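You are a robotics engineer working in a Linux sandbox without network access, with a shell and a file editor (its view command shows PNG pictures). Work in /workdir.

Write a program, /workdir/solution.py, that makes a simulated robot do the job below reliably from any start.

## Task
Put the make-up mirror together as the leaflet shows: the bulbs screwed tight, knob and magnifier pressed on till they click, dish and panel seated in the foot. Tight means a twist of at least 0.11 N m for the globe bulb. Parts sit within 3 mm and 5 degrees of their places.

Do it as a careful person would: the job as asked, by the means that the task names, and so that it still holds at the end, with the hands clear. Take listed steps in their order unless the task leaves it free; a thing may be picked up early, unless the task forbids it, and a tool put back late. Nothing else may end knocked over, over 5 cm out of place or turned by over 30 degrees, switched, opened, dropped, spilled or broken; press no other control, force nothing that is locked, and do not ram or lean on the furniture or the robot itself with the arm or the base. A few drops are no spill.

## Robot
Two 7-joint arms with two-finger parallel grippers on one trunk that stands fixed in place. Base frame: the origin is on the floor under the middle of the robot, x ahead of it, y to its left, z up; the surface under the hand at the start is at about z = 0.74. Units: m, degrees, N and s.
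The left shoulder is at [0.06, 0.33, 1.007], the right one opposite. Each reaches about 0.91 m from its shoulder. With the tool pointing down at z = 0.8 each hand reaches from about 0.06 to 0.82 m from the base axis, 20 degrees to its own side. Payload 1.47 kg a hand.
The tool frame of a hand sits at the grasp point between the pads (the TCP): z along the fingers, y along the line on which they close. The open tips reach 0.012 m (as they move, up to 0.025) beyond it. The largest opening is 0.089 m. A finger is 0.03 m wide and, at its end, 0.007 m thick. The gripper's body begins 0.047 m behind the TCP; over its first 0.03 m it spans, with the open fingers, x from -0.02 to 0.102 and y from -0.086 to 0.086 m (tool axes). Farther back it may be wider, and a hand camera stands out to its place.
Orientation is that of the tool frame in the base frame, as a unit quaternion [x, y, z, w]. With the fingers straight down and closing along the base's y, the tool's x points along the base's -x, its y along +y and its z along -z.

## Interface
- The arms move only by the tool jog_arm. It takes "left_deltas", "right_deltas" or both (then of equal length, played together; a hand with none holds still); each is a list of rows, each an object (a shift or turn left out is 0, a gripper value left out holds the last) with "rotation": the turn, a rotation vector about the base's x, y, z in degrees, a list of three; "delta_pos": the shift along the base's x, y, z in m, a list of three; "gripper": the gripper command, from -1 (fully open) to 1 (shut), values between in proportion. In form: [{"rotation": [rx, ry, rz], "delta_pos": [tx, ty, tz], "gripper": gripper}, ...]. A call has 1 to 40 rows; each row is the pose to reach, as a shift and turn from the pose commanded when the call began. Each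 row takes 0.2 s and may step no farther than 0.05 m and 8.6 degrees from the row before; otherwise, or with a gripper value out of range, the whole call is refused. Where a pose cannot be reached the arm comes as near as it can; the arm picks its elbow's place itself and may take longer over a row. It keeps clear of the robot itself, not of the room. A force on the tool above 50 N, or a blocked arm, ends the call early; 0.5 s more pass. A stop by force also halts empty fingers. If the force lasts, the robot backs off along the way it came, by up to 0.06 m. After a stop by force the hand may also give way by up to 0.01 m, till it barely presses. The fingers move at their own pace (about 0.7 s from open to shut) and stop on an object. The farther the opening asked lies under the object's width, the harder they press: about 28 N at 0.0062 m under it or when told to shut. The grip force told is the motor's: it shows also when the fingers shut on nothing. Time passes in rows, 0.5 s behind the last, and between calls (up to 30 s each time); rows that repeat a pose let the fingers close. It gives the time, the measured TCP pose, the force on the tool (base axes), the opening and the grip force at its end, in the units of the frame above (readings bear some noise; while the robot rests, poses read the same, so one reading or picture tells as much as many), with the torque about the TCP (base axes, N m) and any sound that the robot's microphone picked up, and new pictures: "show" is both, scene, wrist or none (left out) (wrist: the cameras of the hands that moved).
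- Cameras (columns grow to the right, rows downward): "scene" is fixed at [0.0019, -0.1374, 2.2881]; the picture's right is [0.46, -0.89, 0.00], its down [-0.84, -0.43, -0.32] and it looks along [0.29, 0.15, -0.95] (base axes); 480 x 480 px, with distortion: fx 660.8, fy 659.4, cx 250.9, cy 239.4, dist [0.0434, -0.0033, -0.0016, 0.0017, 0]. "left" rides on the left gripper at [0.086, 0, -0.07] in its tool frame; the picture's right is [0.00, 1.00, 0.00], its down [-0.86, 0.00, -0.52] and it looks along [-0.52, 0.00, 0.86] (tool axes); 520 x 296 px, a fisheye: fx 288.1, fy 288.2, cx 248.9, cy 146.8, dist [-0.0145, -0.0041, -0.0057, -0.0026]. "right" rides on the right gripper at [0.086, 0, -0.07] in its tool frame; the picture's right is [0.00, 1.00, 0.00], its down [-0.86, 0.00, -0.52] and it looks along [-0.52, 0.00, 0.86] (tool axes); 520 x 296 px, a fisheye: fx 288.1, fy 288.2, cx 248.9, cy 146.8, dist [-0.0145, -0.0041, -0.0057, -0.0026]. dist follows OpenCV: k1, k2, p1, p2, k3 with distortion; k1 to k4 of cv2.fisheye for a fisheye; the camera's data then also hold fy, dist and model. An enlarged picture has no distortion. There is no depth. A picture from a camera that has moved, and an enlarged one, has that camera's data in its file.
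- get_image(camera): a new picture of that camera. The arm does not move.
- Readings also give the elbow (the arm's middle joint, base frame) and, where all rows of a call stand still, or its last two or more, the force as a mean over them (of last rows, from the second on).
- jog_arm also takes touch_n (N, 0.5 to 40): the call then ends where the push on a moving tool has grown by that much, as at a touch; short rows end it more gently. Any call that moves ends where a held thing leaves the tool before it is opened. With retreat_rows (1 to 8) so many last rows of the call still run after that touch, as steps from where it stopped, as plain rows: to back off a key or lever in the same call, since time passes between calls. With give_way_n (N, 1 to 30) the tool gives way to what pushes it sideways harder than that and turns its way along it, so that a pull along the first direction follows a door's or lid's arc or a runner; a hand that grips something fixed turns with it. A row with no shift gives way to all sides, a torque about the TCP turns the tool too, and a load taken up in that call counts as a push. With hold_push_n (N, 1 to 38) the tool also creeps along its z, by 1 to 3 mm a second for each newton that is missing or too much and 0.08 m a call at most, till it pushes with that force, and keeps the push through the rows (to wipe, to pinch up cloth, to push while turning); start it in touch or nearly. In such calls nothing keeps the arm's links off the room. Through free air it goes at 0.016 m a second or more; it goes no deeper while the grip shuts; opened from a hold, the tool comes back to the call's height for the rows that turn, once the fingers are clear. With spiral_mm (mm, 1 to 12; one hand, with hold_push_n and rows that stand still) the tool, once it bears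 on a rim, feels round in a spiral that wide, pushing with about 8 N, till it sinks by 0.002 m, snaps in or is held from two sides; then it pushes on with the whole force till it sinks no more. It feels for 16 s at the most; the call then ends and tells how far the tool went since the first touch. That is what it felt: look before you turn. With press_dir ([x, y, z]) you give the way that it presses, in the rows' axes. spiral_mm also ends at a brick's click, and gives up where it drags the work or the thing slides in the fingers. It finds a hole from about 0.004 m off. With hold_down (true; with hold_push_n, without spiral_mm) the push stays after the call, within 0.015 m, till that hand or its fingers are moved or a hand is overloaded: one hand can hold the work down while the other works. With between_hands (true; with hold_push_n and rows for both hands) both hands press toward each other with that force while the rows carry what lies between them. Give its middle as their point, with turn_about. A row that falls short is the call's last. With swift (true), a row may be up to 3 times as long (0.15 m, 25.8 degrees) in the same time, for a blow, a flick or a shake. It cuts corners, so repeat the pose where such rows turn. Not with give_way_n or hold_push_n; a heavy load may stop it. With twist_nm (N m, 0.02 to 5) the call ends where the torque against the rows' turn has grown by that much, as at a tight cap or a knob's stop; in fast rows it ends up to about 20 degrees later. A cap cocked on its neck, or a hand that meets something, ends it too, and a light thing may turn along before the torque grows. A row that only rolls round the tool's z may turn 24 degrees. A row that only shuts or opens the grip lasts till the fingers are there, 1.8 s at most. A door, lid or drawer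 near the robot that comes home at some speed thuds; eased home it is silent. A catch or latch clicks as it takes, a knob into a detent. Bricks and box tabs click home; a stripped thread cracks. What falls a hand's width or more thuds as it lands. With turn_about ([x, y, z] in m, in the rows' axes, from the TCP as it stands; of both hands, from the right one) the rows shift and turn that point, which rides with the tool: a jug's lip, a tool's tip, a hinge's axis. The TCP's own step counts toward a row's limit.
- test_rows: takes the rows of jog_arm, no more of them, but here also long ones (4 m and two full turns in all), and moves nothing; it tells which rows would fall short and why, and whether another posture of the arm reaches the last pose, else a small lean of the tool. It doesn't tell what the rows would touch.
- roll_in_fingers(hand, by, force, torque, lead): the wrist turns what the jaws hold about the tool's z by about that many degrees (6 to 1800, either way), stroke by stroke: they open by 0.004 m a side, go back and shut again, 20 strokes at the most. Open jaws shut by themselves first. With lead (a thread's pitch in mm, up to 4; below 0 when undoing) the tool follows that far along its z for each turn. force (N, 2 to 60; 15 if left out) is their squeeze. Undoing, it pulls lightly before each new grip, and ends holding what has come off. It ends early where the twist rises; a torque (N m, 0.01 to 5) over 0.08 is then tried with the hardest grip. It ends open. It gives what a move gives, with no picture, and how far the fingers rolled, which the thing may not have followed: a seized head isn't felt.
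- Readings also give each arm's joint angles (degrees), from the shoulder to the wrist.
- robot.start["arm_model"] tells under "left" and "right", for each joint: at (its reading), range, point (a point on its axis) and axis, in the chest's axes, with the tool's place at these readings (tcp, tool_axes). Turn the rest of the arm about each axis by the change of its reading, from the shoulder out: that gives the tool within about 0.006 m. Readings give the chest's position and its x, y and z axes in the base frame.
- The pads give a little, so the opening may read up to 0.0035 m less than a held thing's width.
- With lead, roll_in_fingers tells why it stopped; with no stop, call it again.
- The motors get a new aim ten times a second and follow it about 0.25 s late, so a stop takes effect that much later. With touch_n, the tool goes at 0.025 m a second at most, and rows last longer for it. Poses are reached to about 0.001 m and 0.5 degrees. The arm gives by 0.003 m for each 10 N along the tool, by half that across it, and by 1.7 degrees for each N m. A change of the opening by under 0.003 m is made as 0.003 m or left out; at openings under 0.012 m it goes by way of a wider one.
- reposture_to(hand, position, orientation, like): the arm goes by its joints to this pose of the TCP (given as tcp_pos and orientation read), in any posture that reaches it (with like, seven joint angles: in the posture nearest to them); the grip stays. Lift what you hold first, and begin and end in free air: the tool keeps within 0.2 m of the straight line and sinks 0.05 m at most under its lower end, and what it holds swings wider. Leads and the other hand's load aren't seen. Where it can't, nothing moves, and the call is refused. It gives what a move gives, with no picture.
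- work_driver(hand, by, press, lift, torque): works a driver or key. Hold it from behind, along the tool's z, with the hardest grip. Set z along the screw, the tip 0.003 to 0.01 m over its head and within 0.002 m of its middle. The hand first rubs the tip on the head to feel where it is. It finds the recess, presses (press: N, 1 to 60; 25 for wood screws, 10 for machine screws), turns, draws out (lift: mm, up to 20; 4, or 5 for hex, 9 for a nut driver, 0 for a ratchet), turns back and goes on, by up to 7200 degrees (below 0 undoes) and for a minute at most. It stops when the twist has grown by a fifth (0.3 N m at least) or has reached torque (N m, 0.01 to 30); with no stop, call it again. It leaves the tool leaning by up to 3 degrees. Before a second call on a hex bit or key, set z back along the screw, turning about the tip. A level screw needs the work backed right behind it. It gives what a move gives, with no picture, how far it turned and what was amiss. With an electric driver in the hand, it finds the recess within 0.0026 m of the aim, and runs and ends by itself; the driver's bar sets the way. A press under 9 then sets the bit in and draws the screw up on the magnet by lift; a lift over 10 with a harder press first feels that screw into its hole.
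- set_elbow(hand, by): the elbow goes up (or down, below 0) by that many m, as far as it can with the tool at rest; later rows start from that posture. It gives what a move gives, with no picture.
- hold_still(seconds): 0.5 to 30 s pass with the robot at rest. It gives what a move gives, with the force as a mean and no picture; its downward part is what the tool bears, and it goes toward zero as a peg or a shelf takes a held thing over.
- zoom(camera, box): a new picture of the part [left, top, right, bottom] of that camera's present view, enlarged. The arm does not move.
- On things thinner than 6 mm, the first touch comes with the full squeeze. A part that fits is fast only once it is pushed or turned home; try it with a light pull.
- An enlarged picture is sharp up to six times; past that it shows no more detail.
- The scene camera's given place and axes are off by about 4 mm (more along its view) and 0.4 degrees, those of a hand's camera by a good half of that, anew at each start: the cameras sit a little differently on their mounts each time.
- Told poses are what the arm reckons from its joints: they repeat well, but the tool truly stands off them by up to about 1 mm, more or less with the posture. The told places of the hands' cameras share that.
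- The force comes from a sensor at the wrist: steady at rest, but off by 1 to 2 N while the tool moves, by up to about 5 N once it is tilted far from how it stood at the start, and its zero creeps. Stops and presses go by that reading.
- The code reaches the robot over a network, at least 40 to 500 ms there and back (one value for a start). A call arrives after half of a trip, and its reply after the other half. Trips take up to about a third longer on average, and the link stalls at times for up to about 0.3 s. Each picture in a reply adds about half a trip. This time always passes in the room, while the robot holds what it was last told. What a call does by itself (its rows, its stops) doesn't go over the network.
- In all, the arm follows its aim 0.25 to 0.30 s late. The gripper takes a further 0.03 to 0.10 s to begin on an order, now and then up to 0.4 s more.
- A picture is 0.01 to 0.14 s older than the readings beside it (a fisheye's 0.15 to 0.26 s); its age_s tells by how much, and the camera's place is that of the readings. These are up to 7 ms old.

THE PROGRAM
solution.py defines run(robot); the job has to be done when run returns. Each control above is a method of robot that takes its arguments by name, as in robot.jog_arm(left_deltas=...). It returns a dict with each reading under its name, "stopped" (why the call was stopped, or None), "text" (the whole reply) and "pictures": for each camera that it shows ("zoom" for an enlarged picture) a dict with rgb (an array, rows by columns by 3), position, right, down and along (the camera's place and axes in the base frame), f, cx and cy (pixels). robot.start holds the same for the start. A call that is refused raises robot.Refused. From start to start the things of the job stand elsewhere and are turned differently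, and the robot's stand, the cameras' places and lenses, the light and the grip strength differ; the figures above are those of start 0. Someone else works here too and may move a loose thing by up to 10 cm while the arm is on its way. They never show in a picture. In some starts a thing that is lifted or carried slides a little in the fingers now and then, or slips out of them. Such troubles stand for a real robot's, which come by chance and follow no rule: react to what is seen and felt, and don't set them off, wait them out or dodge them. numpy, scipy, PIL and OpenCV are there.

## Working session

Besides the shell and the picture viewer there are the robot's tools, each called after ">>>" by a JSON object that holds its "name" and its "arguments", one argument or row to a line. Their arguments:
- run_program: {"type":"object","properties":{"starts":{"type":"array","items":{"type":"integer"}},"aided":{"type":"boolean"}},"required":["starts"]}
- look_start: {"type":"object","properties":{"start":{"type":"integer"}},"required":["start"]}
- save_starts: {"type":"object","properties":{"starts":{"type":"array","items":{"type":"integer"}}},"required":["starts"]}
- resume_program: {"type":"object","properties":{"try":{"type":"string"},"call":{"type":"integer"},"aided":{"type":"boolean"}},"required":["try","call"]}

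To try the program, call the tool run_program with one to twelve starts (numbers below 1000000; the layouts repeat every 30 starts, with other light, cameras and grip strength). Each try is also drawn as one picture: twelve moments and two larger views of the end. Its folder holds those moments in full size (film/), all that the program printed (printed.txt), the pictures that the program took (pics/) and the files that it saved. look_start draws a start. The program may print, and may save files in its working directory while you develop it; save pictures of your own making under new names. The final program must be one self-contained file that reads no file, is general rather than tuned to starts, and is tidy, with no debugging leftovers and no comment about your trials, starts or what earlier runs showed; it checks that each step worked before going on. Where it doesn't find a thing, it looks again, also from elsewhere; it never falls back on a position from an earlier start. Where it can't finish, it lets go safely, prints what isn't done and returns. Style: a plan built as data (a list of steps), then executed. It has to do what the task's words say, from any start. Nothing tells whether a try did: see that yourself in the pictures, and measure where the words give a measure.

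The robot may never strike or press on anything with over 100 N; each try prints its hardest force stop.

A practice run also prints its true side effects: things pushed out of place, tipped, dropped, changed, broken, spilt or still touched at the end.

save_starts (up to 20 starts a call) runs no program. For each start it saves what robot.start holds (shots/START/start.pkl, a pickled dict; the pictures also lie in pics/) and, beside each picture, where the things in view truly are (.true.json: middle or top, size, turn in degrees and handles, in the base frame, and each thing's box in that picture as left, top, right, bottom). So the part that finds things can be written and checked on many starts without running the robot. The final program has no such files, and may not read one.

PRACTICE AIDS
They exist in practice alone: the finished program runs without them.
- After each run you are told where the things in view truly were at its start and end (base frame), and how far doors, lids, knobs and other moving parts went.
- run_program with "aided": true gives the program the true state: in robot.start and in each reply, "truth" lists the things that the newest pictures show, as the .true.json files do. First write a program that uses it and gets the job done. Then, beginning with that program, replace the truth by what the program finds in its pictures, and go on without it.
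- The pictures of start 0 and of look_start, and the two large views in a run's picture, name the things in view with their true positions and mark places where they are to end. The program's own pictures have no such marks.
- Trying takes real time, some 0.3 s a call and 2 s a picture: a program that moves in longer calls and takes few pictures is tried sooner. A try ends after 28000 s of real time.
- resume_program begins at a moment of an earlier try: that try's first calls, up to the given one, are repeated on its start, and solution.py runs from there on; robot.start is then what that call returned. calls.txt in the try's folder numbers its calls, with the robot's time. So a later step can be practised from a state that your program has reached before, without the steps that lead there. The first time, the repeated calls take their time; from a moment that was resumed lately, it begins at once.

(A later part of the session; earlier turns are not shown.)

```bash
cd /workdir/dev; cat src/80_steps.py
```

```text
# ------------------------------------------------------------------------------- the steps

FOOT_GRIP = 0.0645      # from the slot to the front face
ROUND_FOOT = lattice(both(0.12), both(0.06), [-0.02, 0.15])     # the frame for its pictures
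PANEL_HOLDS = {     # where along its edge and at what angle the panel is taken, and the cost
    (0.04, 0): 0.0, (-0.04, 0): 0.6, (0.04, 26): 3.0}
GLOBE_IN_HAND = np.array([0, 0, 0.015])
AT_MOUTH = 0.03         # how far a globe is from the panel where its thread begins
PITCH = 0.0025
TIGHT = 0.19            # N m; the task asks for 0.11


def bulb_grip(panel, socket, roll=0.0, turned=0.0):
    """The hand on the axis of a bulb in its socket; at no roll the camera is on top."""
    globe = panel(socket + (AT_MOUTH - PITCH * turned / 360) * Z)
    return Pose(globe, turn(-panel.z, roll) @ axes(-panel.z, Z)) @ Pose(-GLOBE_IN_HAND)


def top_grip(panel, tilt):
    """The left hand's way down to the upright panel's top, leaning to its own side by tilt."""
    grip = panel @ Pose([0, 0.108, -0.009], turn(Z, tilt) @ axes(-Y, -X))
    return [grip.shifted(-0.06 * grip.z), grip]


def effort(job, panel, solids):
    """How hard the arms have it among these solids with the upright panel at this pose."""
    _, _, q = job.left.rate([(0, top_grip(panel, 5))], 0.045, solids)
    if q is None:
        return np.inf
    total, solids = 0.0, solids + job.left.solids(q)
    for socket, firsts in zip(SOCKETS[[3, 0, 2]], ([-45], [-45], [-45, -100])):
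        ways = [[bulb_grip(panel, socket, first + by) for by in (0, 25, 45, 65, 90)]
                for first in firsts]
        if total < np.inf:
            total += job.right.rate([(0, [way[0].shifted(0.04 * panel.z), *way]) for way in ways],
                                    0.04, solids)[0]
    return total


def find_work_place(job):
    """A free place where the mirror faces the robot and the right hand reaches every socket."""
    room, hand = job.room, hand_balls(0.04)
    nearest = max(0.42, room.tray.pose.p[0] - 0.055)
    places = [flat([x, y, TABLE + FOOT.height], yaw) for x, y, yaw in product(
        np.arange(nearest, 0.67, 0.015), np.arange(-0.1, 0.26, 0.008), (-90, -80, -70, -60))]
    gone = [room.foot, room.panel, room.knob, room.dish]
    gone += [bulb for bulb in room.bulbs if room.stands(bulb.pose)]
    staying, rated = room.bodies(gone, 0.002), []
    for place, free in zip(places, room.clearances(room.foot, places)):
        panel = place @ IN_SLOT
        if free > 0.01 and distance(place(RECESS)[:2], job.right.chain.points[0, :2]) < 0.695:
            lowest = [min(gap(carried(bulb_grip(panel, socket, roll), hand), staying, 0.02)
                          for roll in (-75, -45, 0, 45)) for socket in SOCKETS[[0, 3]]]
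            behind = gap(carried(place, FOOT.balls()), room.leaflet.solids(), 0.04)
            holder = gap(carried(panel.inv(), balls_at(room.holes())), PANEL.body, 0.1)
            rated.append((100 * max(0.0, 0.025 - free) + 150 * (0.04 - sum(lowest))
                          + 70 * (0.04 - behind) + 80 * (0.1 - holder) + 4 * abs(place.p[0] - 0.5)
                          + 0.01 * (azimuth_of(place.x) + 90), place))
    best, tried = (np.inf, None), []
    for cost, place in sorted(rated, key=lambda option: option[0]):
        if (len(tried) < 40 or best[1] is None) and not any(
                is_near(place, other, 0.02, 15) for other in tried):
            tried.append(place)
            cost += effort(job, place @ IN_SLOT, room.fixtures() + staying) / 2
            best = min(best, (cost, place), key=lambda option: option[0])
    if best[1] is None:
        raise Trouble("there is no free place to build the mirror")
    return best[1]


def foot_paths(job):
    """Ways for the foot to its work place, as low as clears all else, each with its cost."""
    start, goal = job.room.foot.pose, job.work_place
    least = start.turn_to(goal)[2]
    for height, by in product((0.014, 0.03, 0.067), (least, least - 360 * np.sign(least))):
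        shares = np.linspace(0, 1, 4 + int(abs(by) / 12))
        path = [flat([*(start.p + share * (goal.p - start.p))[:2], goal.p[2] + height],
                     azimuth_of(start.x) + share * by) for share in shares]
        if job.room.clearances(job.room.foot, path).min() > 0.007:
            yield 30 * height + abs(by) / 90, path + [goal]


def set_foot_down(arm, place):
    foot = arm.held
    place = flat([*place.p[:2], TABLE + FOOT.height], azimuth_of(place.x))
    arm.line(place.shifted(0.006 * Z) @ foot.local.inv(), step=0.006)
    arm.touch(-0.011 * Z, 8, step=0.001)
    arm.way_out = arm.pose.shifted(0.08 * Z)
    arm.release(by=0.006)
    foot.put(place)
    arm.withdraw()


def grip_foot(job):
    """Takes the foot by one finger in its slot, with a free hand that can carry it all the way."""
    foot = job.room.foot
    job.work_place = find_work_place(job)
    in_foot = [Pose([0, -0.02475, fingertip(FOOT_GRIP) - 0.009], axes(-Z, side * X))
               for side in (1, -1)]
    options = [(cost, way_in(foot.pose @ grip) + [pose @ grip for pose in path])
               for (cost, path), grip in product(foot_paths(job), in_foot)]
    for arm in (job.left, job.right):
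        if not arm.held:
            arm.other.park()
            with suppress(NoRoom):
                grip = corrected(job, arm, foot, arm.go(options, FOOT_GRIP + 0.006, [foot])[2])
                reach(arm, grip.shifted(0.02 * Z), foot)
                return close_on(arm, foot, 0.02 * Z, corrected(job, arm, foot, grip), FOOT_GRIP)
    raise NoRoom("no hand can carry the foot")


def place_foot(job):
    """Stands the foot where the mirror is built."""
    foot = job.room.foot
    if not foot.carrier:
        grip_foot(job)
    arm = foot.carrier
    paths = [[pose @ foot.local.inv() for pose in path]
             for _, path in sorted(foot_paths(job), key=lambda option: option[0])]
    poses = next(filter(arm.can_follow, paths), None)
    if poses is None:
        set_foot_down(arm, foot.pose)
        raise Trouble("there is no clear way for the foot")
    arm.way_out = None
    arm.line(poses[0], step=0.006)
    arm.play([(a.toward(b, share), None) for a, b in zip(poses, poses[1:-1])
              for share in np.linspace(0, 1, 4 + int(distance(a.p, b.p) / 0.02))[1:]])
    set_foot_down(arm, job.work_place)
    job.look(arm, foot)
    if not is_near(foot.pose, job.work_place, 0.008, 5):
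        raise Trouble("the foot is not at its work place")
    job.foot_placed = True
    if arm is job.left:
        arm.park()


def put_on_foot(job, name, seat, lead, rest):
    """Lowers the knob onto its shaft or the dish into its recess."""
    arm, foot, thing = job.right, job.room.foot, getattr(job.room, name)
    if thing.carrier is not foot:
        if arm.held is not thing:
            fetch(job, thing, flat_grips)
        job.check_hand(arm)
        grips = [foot.pose @ seat @ spun(by) @ thing.local.inv()
                 for by in range(0, 360, thing.kind.period or 30)]
        _, grip = arm.go([(0, [grip.shifted(0.035 * Z), grip]) for grip in grips])
        goal = corrected(job, arm, foot, grip) @ thing.local
        job.check_hand(arm)
        thing.snaps = arm.snaps
        if insert(arm, goal, -Z, lead, 4) > rest + 0.003:
            raise Trouble(f"the {name} does not go into its place")
        arm.release(foot)
        thing.put(goal.shifted(rest * Z), foot)
        arm.withdraw()
    else:
        arm.aim_camera(thing.pose.p, [(0, thing.pose.p + 0.2 * heading(azimuth, 70))
                                      for azimuth in (180, 225, 270)])
    job.look(arm, foot)
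    job.confirm(arm, thing)


def press_home(job, name):
    """Presses on a part with the shut fingertips, harder and harder, till it clicks."""
    arm, thing = job.right, getattr(job.room, name)
    face = thing.pose
    if arm.snaps == thing.snaps:
        tips = [Pose(face((fingertip(0) + 0.004) * Z), face.R @ axes(-Z, heading(azimuth)))
                for azimuth in range(0, 360, 30)]
        _, near = arm.go([(0, [pose.shifted(0.025 * face.z), pose]) for pose in tips], 0, [thing])
        if job.steadied:
            bear_down(job, 35)
        arm.settle_at(near)
        if not arm.touch(-0.014 * face.z, 3, step=0.001):
            raise Trouble(f"the {name} is not under the fingers")
        for force in (18, 25, 31, 35, 38):
            if arm.snaps == thing.snaps:
                arm.push(force)
        arm.withdraw()
    if arm.snaps == thing.snaps:
        raise Trouble(f"the {name} does not click")
    thing.home = True


def hook(panel, hold, tilt=0, slant=0, opening=0.018):
    """The left hand at the panel's left edge, slanting down, with that edge raised by tilt."""
    along, swing = hold
    raised = Pose([0.07, along, -0.018], turn(Y, tilt))
    edge = raised @ Pose([-0.18 - 0.015 * heading(swing)[1], 0, 0], turn(Z, swing))
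    slanted = Pose(R=axes(heading(0, tilt - slant), Y))
    return panel @ edge @ slanted @ Pose([0, opening / 2, 0.035 - fingertip(opening)])


def raising(lying, hold):
    """The poses and openings with which a finger under the panel's edge raises that edge."""
    return [(hook(lying, hold, tilt, slant, opening), opening) for tilt, slant, opening in (
        (0, 35, 0.054), (3, 33, 0.054), (6, 27, 0.054), (9, 21, 0.054), (13, 15, 0.054),
        (13, 15, 0.044), (13, 15, 0.034), (13, 15, 0.024), (13, 15, 0.018))]


def way_up(lying, hold):
    """The hand's way under the lying panel, and on with it till it is upright."""
    steps = [pose for pose, _ in raising(lying, hold)]
    under = steps[0].shifted(-0.001 * Z)
    lifted = hook(lying, hold).shifted(0.24 * Z - max(0.0, lying.p[0] - 0.4) * X)
    return [under.shifted(0.07 * Z - 0.07 * under.z), under.shifted(-0.05 * under.z), under,
            steps[4], steps[-1].shifted(0.06 * Z),
            *[lifted.turned(lying.x, by, lifted.p) for by in (0, 45, 90)]]


def best_hold(job):
    """The hold on the panel's edge with which the left arm lifts and seats it most easily."""
    arm, room = job.left, job.room

    def cost(hold):
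        lifting, seating = way_up(room.panel.pose, hold), [hook(room.foot.pose @ IN_SLOT, hold)]
        return (arm.rate([(0, lifting)], 0.054, arm.obstacles([room.panel, room.foam]))[0]
                + arm.rate([(PANEL_HOLDS[hold], seating)], 0.018, arm.obstacles([room.panel]))[0])

    return min(PANEL_HOLDS, key=cost)


def lift_panel(job):
    """Raises the panel's edge with one finger, grips that edge and stands the panel up."""
    arm, panel = job.left, job.room.panel
    job.right.park()
    arm.aim_camera(panel.pose.p, [(0, panel.pose.p + 0.3 * heading(180, 75))])
    job.look(arm, panel)
    hold = job.panel_hold = best_hold(job)
    arm.go([(0, way_up(panel.pose, hold))], 0.054, [panel, job.room.foam])
    job.measure(arm, panel, [arm.view()], [0.004, 0.004, 0, 0, 0, 2])
    _, near, under, _, low, lifted, _, upright = way_up(panel.pose, hold)
    arm.line(near)
    if arm.touch(under.p - arm.pose.p, 5) and distance(under.p, arm.pose.p) > 0.005:
        raise Trouble("the finger does not get under the panel")
    for pose, opening in raising(panel.pose, hold)[1:]:
        arm.line(pose, step=0.004, swing=3, opening=opening)
    arm.grip(0.018)
    panel.lay = panel.pose
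    arm.take_over(panel)
    panel.local, arm.way_out = hook(Pose(), hold).inv(), None
    arm.line(low, step=0.005, swing=3)
    arm.line(lifted, step=0.02, swing=3)
    arm.line(upright, swing=6)


def lay_panel_back(job):
    arm, panel = job.left, job.room.panel
    hover, near, _, _, low, lifted, _, _ = way_up(panel.lay, job.panel_hold)
    arm.go([(0, [lifted, low])])
    arm.line(low, step=0.015)
    for pose, opening in raising(panel.lay, job.panel_hold)[::-1]:
        arm.line(pose, step=0.004, swing=3, opening=opening)
    arm.held, arm.way_out = None, hover
    panel.put(panel.lay)
    arm.line(near, step=0.01)
    arm.withdraw()


def watch(job, target, azimuths):
    """A picture of the mirror by the right camera, from the front and a little above."""
    foot = job.room.foot.pose
    job.right.aim_camera(target, [(0.3 * i + abs(rise - 32) / 15 + abs(far - 0.3) * 20,
                                   target + far * heading(azimuth_of(-foot.y) + azimuth, rise))
                                  for (i, azimuth), rise, far
                                  in product(enumerate(azimuths), (32, 45), (0.3, 0.25))])
    return job.right.view(foot(ROUND_FOOT))


def seat_panel(job):
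    arm, panel, foot = job.left, job.room.panel, job.room.foot
    if arm.held is not panel:
        lift_panel(job)
    if not arm.holds():
        raise Trouble("the panel has left the fingers")
    grip = foot.pose @ IN_SLOT @ panel.local.inv()
    arm.go([(0, [grip.shifted(0.05 * Z), grip])], skip=[foot])
    views = [watch(job, foot.pose(0.05 * Z), azimuths) for azimuths in ((10, 20, 30), (55, 45, 65))]
    job.measure(job.right, foot, views, [0.004, 0.004, 0.001, 0, 0, 2])
    views = [job.align(job.right, foot, view) for view in views]
    job.measure(job.right, panel, views, [0.01, 0.01, 0.004, 3, 3, 5], arm.slips(4))
    arm.settle_at((foot.pose @ IN_SLOT @ panel.local.inv()).shifted(0.034 * Z), step=0.01, swing=3)
    view = job.align(job.right, foot, job.right.view(foot.pose(ROUND_FOOT)))
    job.measure(job.right, panel, [view], [0.002, 0.002, 0, 0, 0, 1])
    if insert(arm, foot.pose @ IN_SLOT, -Z, 0.027, 6) > 0.003:
        raise Trouble("the panel does not go into its slot")
    arm.way_out = arm.pose.shifted(-0.06 * arm.pose.z)
    arm.release(by=0.02)
    arm.withdraw()
    panel.put(foot.pose @ IN_SLOT)
    foot.put(foot.pose, panel)


def steady(job):
    """The left hand takes the mirror by its top and presses it lightly into the foot."""
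    arm, panel = job.left, job.room.panel
    if not job.steadied:
        options = [(tilt / 3, top_grip(panel.pose, tilt)) for tilt in (0, 8, 16)]
        _, grip = arm.go(options, 0.045, [panel])
        if arm.touch(grip.p - arm.pose.p, 5):
            raise Trouble("the fingers met something on their way to the panel's top")
        job.unloaded = arm.force
        arm.grip(0.018)
        job.steadied = True
    bear_down(job, 6)
    views = [watch(job, panel.pose(-0.03 * Y), around) for around in ((50, 40, 60), (10, 20, 30))]
    job.measure(job.right, panel, views, [0.003, 0.002, 0.003, 2, 2, 1],
                [panel.pose.shifted(-by * panel.pose.z) for by in (0.007, 0.014, 0.021)])


def bear_down(job, force):
    """The left hand presses the mirror straight down with that force."""
    job.left.bear(job.unloaded + force * Z, 2.5)


def start_bulb(job, socket):
    """Brings the bulb in hand to a socket and turns it till a light pull shows that it holds."""
    arm, panel = job.right, job.room.panel
    bulb = arm.held
    job.check_hand(arm)
    as_held = Pose(GLOBE_IN_HAND) @ bulb.local.inv()

    def options():
        for roll in range(0, 360, 15):
            grips = [bulb_grip(panel.pose, socket, roll + more) @ as_held for more in (0, 45, 90)]
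            yield 1 - grips[1].x[2], [grips[0].shifted(0.025 * panel.pose.z), *grips]

    _, grip, _, _ = arm.go(options())
    mouth = panel.pose.inv() @ grip @ bulb.local
    job.measure(arm, panel, [arm.view(panel.pose(socket + lattice(both(0.05), both(0.05), [0])))],
                [0.003, 0.003, 0.0005, 0, 0, 0])
    job.check_hand(arm)
    inward, free = -panel.pose.z, arm.force
    for _ in range(2):
        if insert(arm, panel.pose @ mouth, inward, 0.004, 2.5) > 0.003:
            raise Trouble("the bulb does not go into its socket")
        arm.bear(free - 3 * inward)
        arm.line(arm.aim.turned(inward, 90, bulb.pose.p).shifted(0.0006 * inward), swing=6)
        if is_caught(arm, inward, free):
            arm.bear(free)
            arm.release(panel, by=0.007)
            bulb.turned, arm.way_out = 90.0, arm.pose.shifted(-0.05 * inward)
            return bulb
        arm.line(arm.aim.turned(inward, -90, bulb.pose.p), swing=6)
    raise Trouble("the bulb's thread does not take")


def is_caught(arm, inward, free):
    """Pulls lightly at what the hand holds, and tells whether that stays where it is."""
    begin = arm.pose.p
    for by in (0.003, 0.002, 0.002, 0.002):
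        arm.shift(-by * inward, step=0.001)
        if (arm.force - free) @ inward > 2.5:
            return True
        if (begin - arm.pose.p) @ inward > 0.004:
            break
    return False


def free_rolls(job, bulb, socket):
    """The rolls, in steps of five degrees, at which the hand is clear all the way in."""
    hand, solids = hand_balls(0.04), job.right.obstacles([bulb])
    return {roll for roll in range(0, 360, 5) if all(
        gap(carried(bulb_grip(job.room.panel.pose, socket, roll, turned), hand), solids) > 0.003
        for turned in (0, 1080))}


def stroke_range(job, socket, free):
    """The hand's roll at this socket, and the rolls between which it can turn from there."""
    arm, panel = job.right, job.room.panel.pose
    now = bulb_grip(panel, socket).turn_to(arm.pose) @ -panel.z
    ends = [5 * round(now / 5)] * 2
    for i, way in enumerate((-5, 5)):
        while (ends[i] + way) % 360 in free and abs(
                np.degrees(arm.q[6]) + ends[i] + way - now) < 170:
            ends[i] += way
    low = np.clip(now - 90, ends[0], max(ends[0], ends[1] - 175))
    return now, low, min(ends[1], low + 175)


def tighten(job, bulb, socket):
    """Screws a started bulb in, stroke by stroke, till the twist shows that it is tight."""
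    arm, panel = job.right, job.room.panel.pose
    inward = -panel.z

    def grip(roll):
        return bulb_grip(panel, socket, roll, min(bulb.turned, 1080))

    free = free_rolls(job, bulb, socket)
    roll, low, high = stroke_range(job, socket, free)
    if distance(arm.pose.p, grip(0).p) > 0.015 or high - low < 60:
        arm.withdraw()
        arm.go([(300 / span, [grip(first).shifted(-0.04 * inward),
                              *map(grip, np.linspace(first, first + span, 4))])
                for first, span in product(range(-180, 180, 10), (40, 60, 80, 120))
                if free >= {by % 360 for by in range(first, first + span + 1, 5)}], 0.04, [bulb])
        roll, low, high = stroke_range(job, socket, free)
    if high - low < 30:
        raise NoRoom("the hand has no room to turn the bulb")
    arm.way_out = grip(roll).shifted(-0.05 * inward)
    while bulb.turned < 1600:
        arm.line(grip(roll))
        arm.play([(arm.aim.turned(arm.aim.z, by, arm.aim.p), None)
                  for by in np.linspace(0, low - roll, 2 + int(abs(low - roll) / 20))[1:]])
        arm.grip(WIDTHS[BULB])
        slack, begin = arm.torque @ inward, arm.q[6]
        slow = bulb.turned + high - low > 750
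        goal = bulb_grip(panel, socket, high - 10, min(bulb.turned + high - low, 1080))
        reply = arm.line(goal, swing=3 if slow else 8, twist_nm=0.08 if slow else 0.15)
        for _ in range(5 * bool(reply["stopped"])):
            if slack - arm.torque @ inward < TIGHT:
                arm.line(arm.aim.turned(inward, 2, arm.aim.p))
        twist, by = slack - arm.torque @ inward, np.degrees(arm.q[6] - begin)
        bulb.turned, roll = bulb.turned + by, low + by
        arm.open(0.04)
        arm.way_out = grip(roll).shifted(-0.05 * inward)
        if twist >= TIGHT:
            arm.withdraw()
            if bulb.turned < 700:
                raise Trouble("the bulb jams before it is home")
            bulb.put(bulb_grip(panel, socket, 0, 1080) @ Pose(GLOBE_IN_HAND), job.room.panel)
            bulb.home = True
            return
    raise Trouble("the bulb does not get tight")


def fit_bulb(job, number):
    arm, room, socket = job.right, job.room, SOCKETS[number]
    while number not in job.in_socket:
        bulb = arm.held or min((bulb for bulb in room.bulbs if not bulb.carrier),
                               key=lambda bulb: (not room.stands(bulb.pose), -bulb.pose.p[1]))
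        if not arm.held and angle_between(bulb.pose.z, -Z) < 10:
            fetch(job, bulb, upright_grips)
        elif not arm.held or angle_between(bulb.local.z, Z) > 18:
            stand_up(job, bulb)
        else:
            job.in_socket[number] = start_bulb(job, socket)
    tighten(job, job.in_socket[number], socket)


def put_on_peg(job):
    arm, panel, thing = job.right, job.room.panel, job.room.magnifier
    if arm.held is not thing:
        fetch(job, thing, flat_grips)
    job.check_hand(arm)
    grips = [panel.pose @ ON_PEG @ spun(by) @ thing.local.inv() for by in range(0, 360, 5)]
    before = 0.045 * panel.pose.z
    _, grip = arm.go([(1 - grip.x[2], [grip.shifted(before), grip]) for grip in grips])
    seat = panel.pose.inv() @ grip @ thing.local
    job.measure(arm, panel, [arm.view()], [0.003, 0.003, 0.0005, 0, 0, 0])
    job.check_hand(arm)
    bear_down(job, 22)
    thing.snaps = arm.snaps
    if insert(arm, panel.pose @ seat, -panel.pose.z, 0.007, 4) > 0.0045:
        raise Trouble("the magnifier does not go onto its peg")
    arm.push(15)
    arm.release(panel, by=0.007)
    arm.withdraw()


def clear_hands(job):
    job.right.withdraw()
    job.right.park()
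    if job.steadied:
        bear_down(job, 3)
        job.left.release(by=0.025)
        job.left.way_out, job.steadied = job.left.pose @ Pose(-0.06 * Z), False
    job.left.withdraw()
    job.left.park()
```

```bash
cd /workdir/dev; cat src/10_geometry.py src/20_arm.py
```

```text
"""Puts the lighted make-up mirror together in the order of its leaflet.

The hand cameras find every part by fitting its outline to the edges in their pictures; the
parts are looked at again just before each grasp and each fit. Lengths are in m, angles in
degrees (joint angles in radians), forces in N.
"""
import heapq
from contextlib import suppress
from dataclasses import dataclass
from itertools import product

import cv2
import numpy as np
from scipy.ndimage import maximum_filter
from scipy.spatial.transform import Rotation

X, Y, Z = np.eye(3)


class Trouble(Exception):
    """A step did not work; it may be tried again."""


class NoRoom(Trouble):
    """None of the ways to do a thing is within reach and clear."""


# ------------------------------------------------------------------------------- geometry

def unit(v):
    v = np.asarray(v, float)
    return v / np.linalg.norm(v, axis=-1, keepdims=True)


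def distance(a, b):
    return float(np.linalg.norm(np.subtract(a, b)))


def angle_between(a, b):
    return float(np.degrees(np.arccos(np.clip(unit(a) @ unit(b), -1, 1))))


def turn(axis, degrees):
    return Rotation.from_rotvec(unit(axis) * degrees, degrees=True).as_matrix()


def heading(azimuth, elevation=0.0):
    a, e = np.radians([azimuth, elevation])
    return np.array([np.cos(a) * np.cos(e), np.sin(a) * np.cos(e), np.sin(e)])


def azimuth_of(v):
    return float(np.degrees(np.arctan2(v[1], v[0])))


def axes(z, x):
    """The orientation with this z axis and with its x axis as near to x as can be."""
    z = unit(z)
    x = unit(x - z * (z @ x))
    return np.column_stack([x, np.cross(z, x), z])


class Pose:
    """A place and an orientation. Called with points, it takes them out of its own frame."""

    def __init__(self, p=(0, 0, 0), R=np.eye(3)):
        self.p, self.R = np.array(p, float), np.array(R, float)
        self.x, self.y, self.z = self.R.T

    def __call__(self, points):
        return np.asarray(points, float) @ self.R.T + self.p

    def __matmul__(self, other):
        return Pose(self(other.p), self.R @ other.R)

    def inv(self):
        return Pose(-self.p @ self.R, self.R.T)

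    def shifted(self, by):
        return Pose(self.p + by, self.R)

    def turned(self, axis, degrees, about):
        R = turn(axis, degrees)
        return Pose(about + R @ (self.p - about), R @ self.R)

    def nudged(self, six):
        """Shifted by six[:3] and turned by the rotation vector six[3:] (rad), in its own axes."""
        return self @ Pose(six[:3], Rotation.from_rotvec(six[3:]).as_matrix())

    def turn_to(self, other):
        return Rotation.from_matrix(other.R @ self.R.T).as_rotvec(degrees=True)

    def toward(self, other, share):
        R = Rotation.from_rotvec(self.turn_to(other) * share, degrees=True).as_matrix()
        return Pose(self.p + share * (other.p - self.p), R @ self.R)


def is_near(a, b, metres, degrees):
    return distance(a.p, b.p) < metres and np.linalg.norm(a.turn_to(b)) < degrees


def flat(p, azimuth):
    return Pose(p, turn(Z, azimuth))


def spun(degrees):
    return Pose(R=turn(Z, degrees))


class Solid:
    """A box, a cylinder round its z axis or a ball: round in none, two or three axes."""

    def __init__(self, pose, half, rounded=0, rims=(-1, 1)):
        self.pose, self.half, self.rounded, self.rims = pose, np.array(half, float), rounded, rims
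        self.reach = np.abs(pose.R) @ self.half if rounded < 3 else self.half

    def moved(self, pose, grown=0.0):
        return Solid(pose @ self.pose, self.half + grown, self.rounded)

    def distance(self, points):
        local = (points - self.pose.p) @ self.pose.R
        d = np.abs(local) - self.half
        if self.rounded:
            d = d[:, self.rounded - 1:]
            d[:, 0] = np.linalg.norm(local[:, :self.rounded], axis=1) - self.half[0]
        return np.linalg.norm(np.maximum(d, 0), axis=1) + np.minimum(d.max(axis=1), 0)

    def hides(self, points, eye):
        """Which of the points cannot be seen from the eye because of this solid."""
        start, way = (points - self.pose.p) @ self.pose.R, (eye - points) @ self.pose.R + 1e-12
        half, k = np.maximum(self.half - 0.0002, 0), self.rounded
        ends = (-half - start) / way, (half - start) / way
        enter, leave = np.minimum(*ends), np.maximum(*ends)
        if k:
            a, b = (way[:, :k] ** 2).sum(axis=1), (start * way)[:, :k].sum(axis=1)
            c = (start[:, :k] ** 2).sum(axis=1) - half[0] ** 2
            root = np.sqrt(np.maximum(b * b - a * c, 0))
            enter[:, 0], leave[:, 0] = (-b - root) / a, (-b + root) / a
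        return np.maximum(enter.max(axis=1), 0) < np.minimum(leave.min(axis=1), 1)

    def outline(self, eye):
        """Points along the edges and the contour as seen from the eye, and their directions."""
        eye, (x, _, z) = self.pose.inv()(eye), self.half
        if self.rounded == 3:
            share = (x / np.linalg.norm(eye)) ** 2
            points, ways = circle(x * np.sqrt(max(1 - share, 0.01)))
            R = axes(eye, np.array([0.8, 0.53, 0.28]))
            parts = [(points @ R.T + share * eye, ways @ R.T)]
        elif self.rounded == 2:
            points, ways = circle(x)
            parts = [(points + end * Z, ways) for end in {rim * z for rim in self.rims}]
            spread = np.degrees(np.arccos(min(1.0, x / (np.hypot(*eye[:2]) + 1e-9))))
            sides = [x * heading(azimuth_of(eye) + s * spread) for s in (-1, 1) if z and spread]
            parts += [stroke(side - z * Z, side + z * Z) for side in sides]
        else:
            corners = lattice(*[sorted({-h, h}) for h in self.half])
            parts = [stroke(a, b) for i, a in enumerate(corners) for b in corners[:i]
                     if np.count_nonzero(a - b) == 1]
        points, ways = map(np.vstack, zip(*parts, np.empty((2, 0, 3))))
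        return self.pose(points), ways @ self.pose.R.T


class Spindle:
    """A surface that is turned round the z axis; its profile is rows of z and radius."""

    def __init__(self, *profile):
        corners = np.array(profile)
        self.z = np.arange(corners[0, 0], corners[-1, 0], 0.0009)
        self.radius = np.interp(self.z, *corners.T)
        self.slope = np.gradient(self.radius, self.z)

    def outline(self, eye):
        """Points along its contour as seen from the eye, and their directions."""
        cos = (self.radius + self.slope * (eye[2] - self.z)) / (np.hypot(*eye[:2]) + 1e-9)
        z, radius, slope, cos = np.tile([self.z, self.radius, self.slope, cos], 2)
        spread = np.repeat([-1, 1], len(self.z)) * np.arccos(cos.clip(-1, 1))
        around = np.arctan2(eye[1], eye[0]) + spread
        normals = np.column_stack([np.cos(around), np.sin(around), -slope])
        points = np.column_stack([radius[:, None] * normals[:, :2], z])
        return points[abs(cos) < 1], unit(np.cross(normals, points - eye)[abs(cos) < 1])


def stroke(a, b):
    count = int(np.ceil(np.sqrt(distance(a, b) / 0.0004)))
    shares = 0.04 + 0.92 * (np.arange(count) + 0.5) / count
    return a + np.outer(shares, np.subtract(b, a)), np.tile(unit(np.subtract(b, a)), (count, 1))


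def circle(radius):
    around = np.linspace(0, 2 * np.pi, int(np.sqrt(radius / 1e-5)), endpoint=False)
    spokes = np.column_stack([np.cos(around), np.sin(around), 0 * around])
    return radius * spokes, np.cross(Z, spokes)


def block(xs, ys, zs=(0, 0)):
    low, high = np.array([xs, ys, zs], float).T
    return Solid(Pose((low + high) / 2), np.abs(high - low) / 2)


def drum(radius, zs=(0, 0), at=(0, 0), rims=(-1, 1)):
    return Solid(Pose([*at, np.mean(zs)]), (radius, radius, np.ptp(zs) / 2), 2, rims)


def ball(radius, at=(0, 0, 0)):
    return Solid(Pose(at), (radius,) * 3, 3)


def gaps(balls, solids, most):
    """How near the balls (rows of x, y, z, radius) come to each solid, or most if no nearer."""
    points, radii = balls[:, :3], balls[:, 3]
    low, high = (points - radii[:, None]).min(axis=0), (points + radii[:, None]).max(axis=0)
    middles = np.array([solid.pose.p for solid in solids])
    reaches = np.array([solid.reach for solid in solids])
    at_least = (np.maximum(low - middles, middles - high) - reaches).max(axis=1)
    result = np.full(len(solids), most)
    for i in np.flatnonzero(at_least < most):
        result[i] = min(most, (solids[i].distance(points) - radii).min())
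    return result


def gap(balls, solids, most=0.06):
    return gaps(balls, solids, most).min()


def balls_at(points, radius=0.0):
    points = np.atleast_2d(points)
    return np.column_stack([points, np.broadcast_to(radius, len(points))])


def carried(pose, balls):
    return balls_at(pose(balls[:, :3]), balls[:, 3])


def lattice(xs, ys, zs):
    return np.stack(np.meshgrid(xs, ys, zs, indexing="ij"), axis=-1).reshape(-1, 3)


# ------------------------------------------------------------------------- the robot's body

FULL_OPENING = 0.089
CAMERA_ON_TOOL = Pose([0.086, 0, -0.07], axes([-0.516, 0, 0.8565], Y))


def fingertip(opening):
    """How far the fingertips reach beyond the TCP; they swing on links."""
    return np.sqrt(0.057 ** 2 - (opening / 2 - 0.008) ** 2) - 0.0315


def finger_points(opening):
    """Points on the finger of the tool's +y side: pad, rib, pivots and knuckle."""
    y, z = opening / 2, fingertip(opening)
    knuckle = np.interp(opening, [0, 0.033, FULL_OPENING], [0.052, 0.068, 0.087])
    behind = np.interp(opening, [0, 0.033, FULL_OPENING], [0.038, 0.045, 0.068])
    return np.vstack([
        lattice(np.linspace(-0.0155, 0.0155, 13), [y, y + 0.0035, y + 0.007], [z]),
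        lattice(np.linspace(-0.0155, 0.0155, 5), [y, y + 0.007], z - np.linspace(0.006, 0.04, 6)),
        lattice(np.linspace(-0.008, 0.008, 5), [y + 0.0135], z - np.linspace(0.01, 0.04, 5)),
        lattice([-0.014, 0.014], [y + 0.018], [z - 0.045]),
        lattice([-0.011, 0.011], [y + 0.025], [z - 0.052]),
        lattice([-0.011, 0.011], [y + 0.033], [z - 0.06]),
        lattice([-0.007, 0.007], [knuckle], [-behind, -behind - 0.006])])


def finger_edges(opening):
    """The straight edges of the fingers that the camera sees against the room."""
    y, z = opening / 2 + 0.0001, fingertip(opening)
    ends = np.array([[[-0.0105, y, z - 0.0009], [0.0105, y, z - 0.0009]],
                     [[-0.015, y, z - 0.028], [-0.015, y, z - 0.005]],
                     [[0.0156, y + 0.00695, z - 0.016], [0.0156, y + 0.00695, z - 0.004]],
                     [[0.015, y + 0.003, z - 0.0014], [0.015, y + 0.006, z - 0.0014]]])
    return tuple(map(np.vstack, zip(*[stroke(*pair) for pair in (*ends, *ends * [1, -1, 1])])))


def finger_solids(opening):
    """The fingers as they stand in the camera's way."""
    y, z = opening / 2, fingertip(opening)
    parts = [(0.016, y, y + 0.007, z - 0.045, z),
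             (0.009, y + 0.007, y + 0.0135, z - 0.045, z - 0.009),
             (0.016, y - 0.001, y + 0.028, z - 0.075, z - 0.036)]
    return [block((-x, x), (s * inner, s * outer), zs) for x, inner, outer, *zs in parts
            for s in (-1, 1)]


PALM = np.vstack([
    balls_at(lattice([-0.012, 0.012], np.linspace(-0.042, 0.042, 6), [-0.057, -0.075]), 0.012),
    balls_at(lattice([0], np.linspace(-0.022, 0.022, 3), [-0.095, -0.12]), 0.031),
    balls_at(lattice([0], [0], np.linspace(-0.14, -0.26, 7)), 0.045),
    balls_at(lattice([-0.052], [-0.017, 0, 0.017], [-0.086, -0.101, -0.116]), 0.006),
    balls_at([[0.093, 0, -0.083], [0.07, 0, -0.097], [0.05, 0, -0.11]], [0.023, 0.009, 0.009])])


def hand_balls(opening):
    finger = finger_points(opening)
    return np.vstack([balls_at(finger), balls_at(finger * [1, -1, 1]), PALM])


class Chain:
    """Kinematics of one arm, for many postures at once."""

    def __init__(self, start, side):
        model = start["arm_model"][side]
        chest = Pose(start["chest position"], np.transpose(start["chest axes"]))
        self.zero = np.radians(model["at"])
        self.low, self.high = np.radians(model["range"]).T
        self.low[3] = np.radians(25)    # the arm will not straighten its elbow any farther
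        self.points = chest(model["point"])
        self.axes = unit(np.array(model["axis"]) @ chest.R.T)
        self.tool = chest @ Pose(model["tcp"], axes(model["tool_axes"][2], model["tool_axes"][0]))
        self.cross = np.array([np.cross(np.eye(3), axis) for axis in self.axes])

    def forward(self, q):
        """Tool places, tool orientations, joint places and joint axes."""
        d = (np.atleast_2d(q) - self.zero)[..., None, None]
        turns = np.eye(3) + np.sin(d) * self.cross + (1 - np.cos(d)) * (self.cross @ self.cross)
        R, shift = np.tile(np.eye(3), (len(d), 1, 1)), np.zeros((len(d), 3))
        points, directions = np.empty((2, len(d), 7, 3))
        for i in range(7):
            points[:, i], directions[:, i] = R @ self.points[i] + shift, R @ self.axes[i]
            R = R @ turns[:, i]
            shift = points[:, i] - R @ self.points[i]
        return R @ self.tool.p + shift, R @ self.tool.R, points, directions

    def pose(self, q):
        p, R = self.forward(q)[:2]
        return Pose(p[0], R[0])

    def solve(self, pose, seeds, rounds=25):
        """Postures that reach the pose, each with the third joint of its seed; which do."""
        q = np.array(seeds, float)
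        for _ in range(rounds):
            p, R, points, directions = self.forward(q)
            spin = Rotation.from_matrix(pose.R @ R.transpose(0, 2, 1)).as_rotvec()
            error = np.hstack([pose.p - p, 0.3 * spin])
            size = np.linalg.norm(error, axis=1)
            if size.max() < 1e-4:
                break
            J = np.concatenate([np.cross(directions, p[:, None] - points), 0.3 * directions], 2)
            J[:, 2] = 0
            damping = (1e-6 + 0.01 * size)[:, None, None] * np.eye(6)
            normal = J.transpose(0, 2, 1) @ J + damping
            step = (J @ np.linalg.solve(normal, error[..., None]))[..., 0]
            q += step / np.maximum(1, np.abs(step).max(axis=1, keepdims=True) / 0.5)
        return q, size < 3e-4

    def slack(self, q):
        """Degrees left to the nearest end of a joint."""
        return np.degrees(np.minimum(q - self.low, self.high - q).min(axis=-1))

    def postures(self, pose):
        toward = pose.p - 0.25 * pose.z - self.points[0]
        swing = np.radians(azimuth_of(toward)) * np.sign(self.axes[0, 2])
        seeds = [[swing - third, 0.2, third, 2.0, fifth, sixth, 0]
                 for third in np.radians(np.arange(-60, 61, 15))
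                 for fifth, sixth in ((0, 1.2), (1.8, 1.4), (-1.8, 1.4), (0, -0.8))]
        q, good = self.solve(pose, seeds)
        q[:, ::2] = (q[:, ::2] + np.pi) % (2 * np.pi) - np.pi
        q = q[good & (self.slack(q) > 4)]
        return q[np.unique(np.round(q, 1) + 0.0, axis=0, return_index=True)[1]]

    def link_balls(self, q):
        """Balls round the upper arm, elbow, forearm and wrist; the joints bulge outward."""
        _, _, points, directions = self.forward(q)
< truncated lines 363-429 >
...(pose).tolist()})
                if opening is not None:
                    deltas[-1]["gripper"] = float(np.clip(1 - 2 * opening / FULL_OPENING, -1, 1))
            reply = self.call("jog_arm", **{self.side + "_deltas": deltas}, **options)
            if "out of reach" in reply["text"]:
                self.aim = self.pose
                raise Trouble(f"the {self.side} hand fell short of a pose")
            if reply["stopped"]:
                self.aim = self.pose
                if not options:
                    raise Trouble(f"the {self.side} hand was stopped: {reply['stopped']}")
                break
            self.aim = pose
        return reply

    def line(self, goal, step=0.025, swing=7.0, opening=None, **options):
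        """Goes straight to the goal, by at most step and swing in each row."""
        rows = max(1.0, distance(goal.p, self.aim.p) / step,
                   np.linalg.norm(self.aim.turn_to(goal)) / swing)
        shares = np.linspace(0, 1, int(np.ceil(rows)) + 1)[1:]
        return self.play([(self.aim.toward(goal, s), opening) for s in shares], **options)

    def shift(self, by, **options):
        return self.line(self.aim.shifted(by), **options)

    def settle_at(self, goal, **options):
        """Goes to the goal through free air and takes up what the servo leaves over."""
        self.aim = self.pose
        self.line(goal, **options)
        if distance(goal.p, self.pose.p) > 0.0005:
            self.shift(goal.p - self.pose.p)
        self.aim = self.pose

    def touch(self, by, force, step=0.002):
        """Feels its way along a shift. Tells whether it met something."""
        return bool(self.shift(by, step=step, touch_n=force)["stopped"])

    def push(self, force, rows=8, **options):
        """Presses with that force, along the tool unless the options give another way."""
        self.play([(self.aim, None)] * rows, hold_push_n=force, **options)
        self.aim = self.pose

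    def bear(self, force, tolerance=1.5):
        """Shifts the hand, which holds something fixed, till it reads that force."""
        for _ in range(10):
            if distance(force, self.force) > tolerance:
                self.shift(np.clip((self.force - force) / 2500, -0.004, 0.004))

    def open(self, opening):
        return self.play([(self.aim, opening)])

    def grip(self, width):
        """Shuts the fingers and checks that they hold something of that width."""
        self.open(0)
        self.width = width
        if not self.holds():
            raise Trouble(f"the fingers stopped at {self.opening:.4f} m, not at {width} m")

    def holds(self):
        return -0.004 < self.opening - self.width < 0.002

    def take_over(self, thing):
        """Notes that the thing is in the fingers; they draw a light one to their middle."""
        self.held = thing
        thing.put(thing.pose, self)
        if thing.kind.small:
            thing.local.p[1] = 0

    def slips(self, swing):
        """Poses to which the thing in the fingers may have slid or swung."""
        pose = self.held.pose
        pivot = pose.p if self.held.kind.small else self.pose.p
        return [pose.turned(self.pose.y, by * swing, pivot).shifted(-drop * Z)
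                for by, drop in product((-2, -1, 0, 1, 2), (0, 0.005, 0.01))]

    def release(self, carrier=None, by=0.009):
        """Opens a little and leaves what it held to stand, or to go with the carrier."""
        if self.held:
            self.held.put(self.held.pose, carrier)
        self.held, self.aim = None, self.pose
        self.open(min(self.width + by, FULL_OPENING))

    def withdraw(self):
        """Goes back to the free pose from which it came."""
        self.aim = self.pose
        if self.way_out and distance(self.way_out.p, self.pose.p) > 0.003:
            self.line(self.way_out, step=0.015)
        self.way_out = None

    # Moves through free air.

    def solids(self, q=None):
        """This arm, as it stands or in that posture, for the other one to keep clear of."""
        q, pose = (self.q, self.pose) if q is None else (q, self.chain.pose(q))
        shoulder = self.chain.points[0]
        hand = balls_at([[0, 0, 0.005], [0, 0.03, -0.06], [0, -0.03, -0.06], [0.09, 0, -0.085],
                         [-0.01, 0, -0.11], [0, 0, -0.17], [0, 0, -0.23]],
                        [0.02 + self.opening / 2, 0.035, 0.035, 0.025, 0.055, 0.048, 0.048])
        balls = np.vstack([self.chain.link_balls(q), carried(pose, hand)])
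        return [ball(row[3], row[:3]) for row in balls] + [self.column, ball(0.11, shoulder)]

    def obstacles(self, skip=()):
        return self.room.solids([*skip, self.held]) + self.other.solids()

    def balls(self, opening=None, loaded=True):
        """The hand and what it holds, in the tool frame."""
        hand = hand_balls(self.opening if opening is None else opening)
        if not (self.held and loaded):
            return hand
        return np.vstack([hand, carried(self.held.local, self.held.kind.balls())])

    def link_gap(self, q, solids):
        links = self.chain.link_balls(q)
        return min(gap(links, solids), gap(links[-7:], [self.column]))

    def posture(self, poses, solids):
        """The cost and the joints of the best posture from which to follow these poses."""
        track = [self.chain.postures(poses[0])]
        if not len(track[0]):
            return np.inf, None
        good = np.ones(len(track[0]), bool)
        for pose in poses[1:]:
            q, solved = self.chain.solve(pose, track[-1])
            good &= solved & (self.chain.slack(q) > 4) & (np.abs(q - track[-1]).max(axis=1) < 1.2)
            track.append(q)
        best = np.inf, None
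        for way in np.stack(track, axis=1)[good]:
            room = min(self.link_gap(q, solids) for q in way[[0, len(way) // 2, -1]])
            elbow = self.chain.forward(way)[2][:, 3, 2].min()
            cost = (np.abs(way[0] - self.q) @ [0.4, 0.4, 0.3, 0.3, 0.3, 0.3, 0.1]
                    + 60 * max(0.0, 0.04 - room) + 8 * max(0.0, 1.2 - elbow) + 0.5 * abs(way[0, 2])
                    + 0.08 * max(0.0, 15 - self.chain.slack(way * [1, 1, 1, 1, 1, 1, 0]).min())
                    + (len(poses) > 1) * 8 * max(0.0, 0.45 - np.abs(way[:, 5]).min()))
            if room > 0.01 and cost < best[0]:
                best = (cost, way[0])
        return best

    def can_follow(self, poses):
        """Whether straight moves take the hand through these poses from its present posture."""
        q = self.q[None]
        for pose in poses:
            q, solved = self.chain.solve(pose, q)
            if not solved[0] or self.chain.slack(q[0]) < 2:
                return False
        return True

    def rate(self, options, opening, solids):
        """Of options, each a cost and a row of poses, the cheapest that the arm can follow
        without touching anything; what it holds has to be clear only at the first pose.
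        Returns the whole cost, the poses and the posture to begin in."""
        hands = self.balls(opening), self.balls(opening, loaded=False)
        rated, best = [], (np.inf, None, None)
        for cost, poses in options:
            room = np.full(len(solids), 0.012)
            for i in reversed(range(len(poses))):
                room = np.minimum(room, gaps(carried(poses[i], hands[i > 0]), solids, 0.012))
                if room.min() < 0.001:
                    break
            else:
                again = sum(is_near(end, poses[-1], 0.01, 18) for end in self.failed)
                rated.append((cost + 3 * ((1 - room / 0.012) ** 2).sum() + 2 * again, poses))
        for cost, poses in sorted(rated, key=lambda option: option[0]):
            if cost + 0.5 < best[0]:
                extra, q = self.posture(poses, solids)
                if cost + extra < best[0]:
                    best = (cost + extra, poses, q)
        return best

    def leg_is_clear(self, a, b, solids, hand, margins):
        count = 2 + int(np.abs(b - a).max() / 0.05)
        way = np.linspace(a, b, count)
        places, orientations = self.chain.forward(way)[:2]
        chord = np.linspace(places[0], places[-1], count)
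        if (np.linalg.norm(places - chord, axis=1).max() > 0.16
                or places[:, 2].min() < min(places[[0, -1], 2].min() - 0.012, TABLE + 0.2)
                or places[:, 2].min() < places[[0, -1], 2].min() - 0.035):
            return False
        for i in np.argsort(np.abs(np.arange(count) - count / 2)):
            if (gap(carried(Pose(places[i], orientations[i]), hand), solids, 0.022) < margins[0]
                    or i % 2 and self.link_gap(way[i], solids) < margins[1]):
                return False
        return True

    def stations(self, goal, scatter):
        """Postures beside the direct way to the goal posture: raised ones, drawn back ones and
        so many more that are scattered round each."""
        chance = np.random.default_rng(len(self.failed))
        for between in np.linspace(self.q, goal, 5):
            pose = self.chain.pose(between)
            home = unit((self.chain.points[0] + 0.25 * X - pose.p) * [1, 1, 0])
            for by in (0.05 * Z, 0.12 * Z, 0.22 * Z, -0.07 * pose.z, 0.06 * Z + 0.1 * home,
                       0.15 * Z + 0.18 * home, 0.1 * Z - 0.1 * X,
                       *chance.uniform([-0.25, -0.2, 0], [0.05, 0.2, 0.22], (scatter, 3))):
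                q, solved = self.chain.solve(pose.shifted(by), [between])
                if solved[0] and self.chain.slack(q[0]) > 4:
                    yield q[0]

    def route(self, goal):
        """The shortest clear chain of postures to the goal posture."""
        solids, hand = self.obstacles(), self.balls()
        ends = min(gap(carried(self.chain.pose(q), hand), solids) for q in (self.q, goal))
        margins = (min(0.022, ends - 0.2 * abs(ends) - 0.001),
                   min(0.008, self.link_gap(self.q, solids) - 0.003))

        def is_clear(a, b):
            return self.leg_is_clear(a, b, solids, hand, margins)

        if is_clear(self.q, goal):
            return [goal]
        for scatter in (0, 10, 35):
            stations = [self.q, goal, *[q for q in self.stations(goal, scatter) if is_clear(q, q)]]
            queue, reached = [(0.0, 0.0, [0])], set()
            while queue:
                _, length, way = heapq.heappop(queue)
                here = stations[way[-1]]
                if way[-1] in reached or len(way) > 1 and not is_clear(stations[way[-2]], here):
                    continue
                if way[-1] == 1:
                    return [stations[i] for i in way[1:]]
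                reached.add(way[-1])
                for i in set(range(len(stations))) - reached:
                    longer = length + 0.4 + distance(here, stations[i])
                    heapq.heappush(queue, (longer + distance(stations[i], goal), longer, way + [i]))
        raise NoRoom(f"there is no clear way for the {self.side} arm")

    def swing_to(self, q, pose=None, splits=3):
        """Goes by the joints to a posture; in smaller legs where the robot refuses a long one."""
        goal = pose or self.chain.pose(q)
        try:
            reply = self.call("reposture_to", hand=self.side, position=goal.p.tolist(),
                              orientation=Rotation.from_matrix(goal.R).as_quat().tolist(),
                              like=np.degrees(q).tolist())
        except Trouble:
            if not splits:
                raise
            self.swing_to((self.q + q) / 2, None, splits - 1)
            return self.swing_to(q, pose, splits - 1)
        self.aim = self.pose
        if reply["stopped"]:
            raise Trouble(f"the {self.side} arm was stopped: {reply['stopped']}")

    def travel(self, pose, q):
        """Goes to the pose by the joints, round everything known to be in the room."""
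        self.way_out = None
        for station in self.route(q)[:-1]:
            self.swing_to(station)
        self.swing_to(q, pose)

    def go(self, options, opening=None, skip=()):
        """Travels to the beginning of the best of the options and returns its poses."""
        _, poses, q = self.rate(options, opening, self.obstacles(skip))
        if poses is None:
            raise NoRoom(f"the {self.side} hand has no room")
        self.chosen = poses[-1]
        if opening is not None and opening < self.opening - 0.002:
            self.open(opening)
        self.travel(poses[0], q)
        if opening is not None and opening > self.opening + 0.002:
            self.open(opening)
        self.way_out = poses[0]
        return poses

    def park(self):
        """Goes up and aside, out of the way of the work and of the other arm."""
        y = {"left": 0.5, "right": -0.25}[self.side]
        self.go([(0, [Pose([0.33, y, 1.08], axes(-Z, heading(azimuth)))])
                 for azimuth in range(0, 360, 45)])

    # The camera.

    def aim_camera(self, target, places, rolls=(0, 160, 180, 200)):
        """Turns the camera on the target from one of the places, each given with its cost."""
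        self.go([(cost, [Pose(place, axes(target - place, np.cross(target - place, heading(roll))))
                         @ CAMERA_ON_TOOL.inv()]) for cost, place in places for roll in rolls])

    def calibrate(self):
        """Finds how the camera sits on its mount, from where it sees the hand's own fingers."""
        views = []
        for opening, sides in ((0.033, [[1, -1]]), (FULL_OPENING, [[1], [-1]])):
            self.open(opening)
            edges = finger_edges(self.opening)[0]
            views += [self.view(self.pose(edges[np.isin(np.sign(edges[:, 1]), side)]))
                      for side in sides]
        for view in views:
            view.screens = []
        told, fingers = views[0].told, OwnFingers("fingers", [], [], [])
        found = fit(fingers, told, views, [0.002, 0.002, 0.004, 0.25, 0.25, 0.25], reach=0.004)
        if found.match < 0.6:
            raise Trouble(f"the {self.side} camera does not see its fingers clearly")
        self.lens = found.pose.inv() @ told

    def view(self, around=None):
        """A picture of this hand's camera: all of it, or enlarged to hold these points."""
        if not self.still:
            self.rest()
        if around is None:
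            picture = self.call("get_image", camera=self.side)["pictures"][self.side]
            return View(picture, self)
        whole = self.first_picture
        height, width = whole["rgb"].shape[:2]
        pixels = project(whole, (self.pose @ CAMERA_ON_TOOL @ self.lens).inv()(around))
        low, high = pixels.min(axis=0), pixels.max(axis=0)
        half = np.minimum(max(44.0, (high - low).max() / 2), [width / 2, height / 2])
        middle = np.clip((low + high) / 2, half, [width, height] - half)
        box = np.round(np.concatenate([middle - half, middle + half])).astype(int).tolist()
        return View(self.call("zoom", camera=self.side, box=box)["pictures"]["zoom"], self)
```

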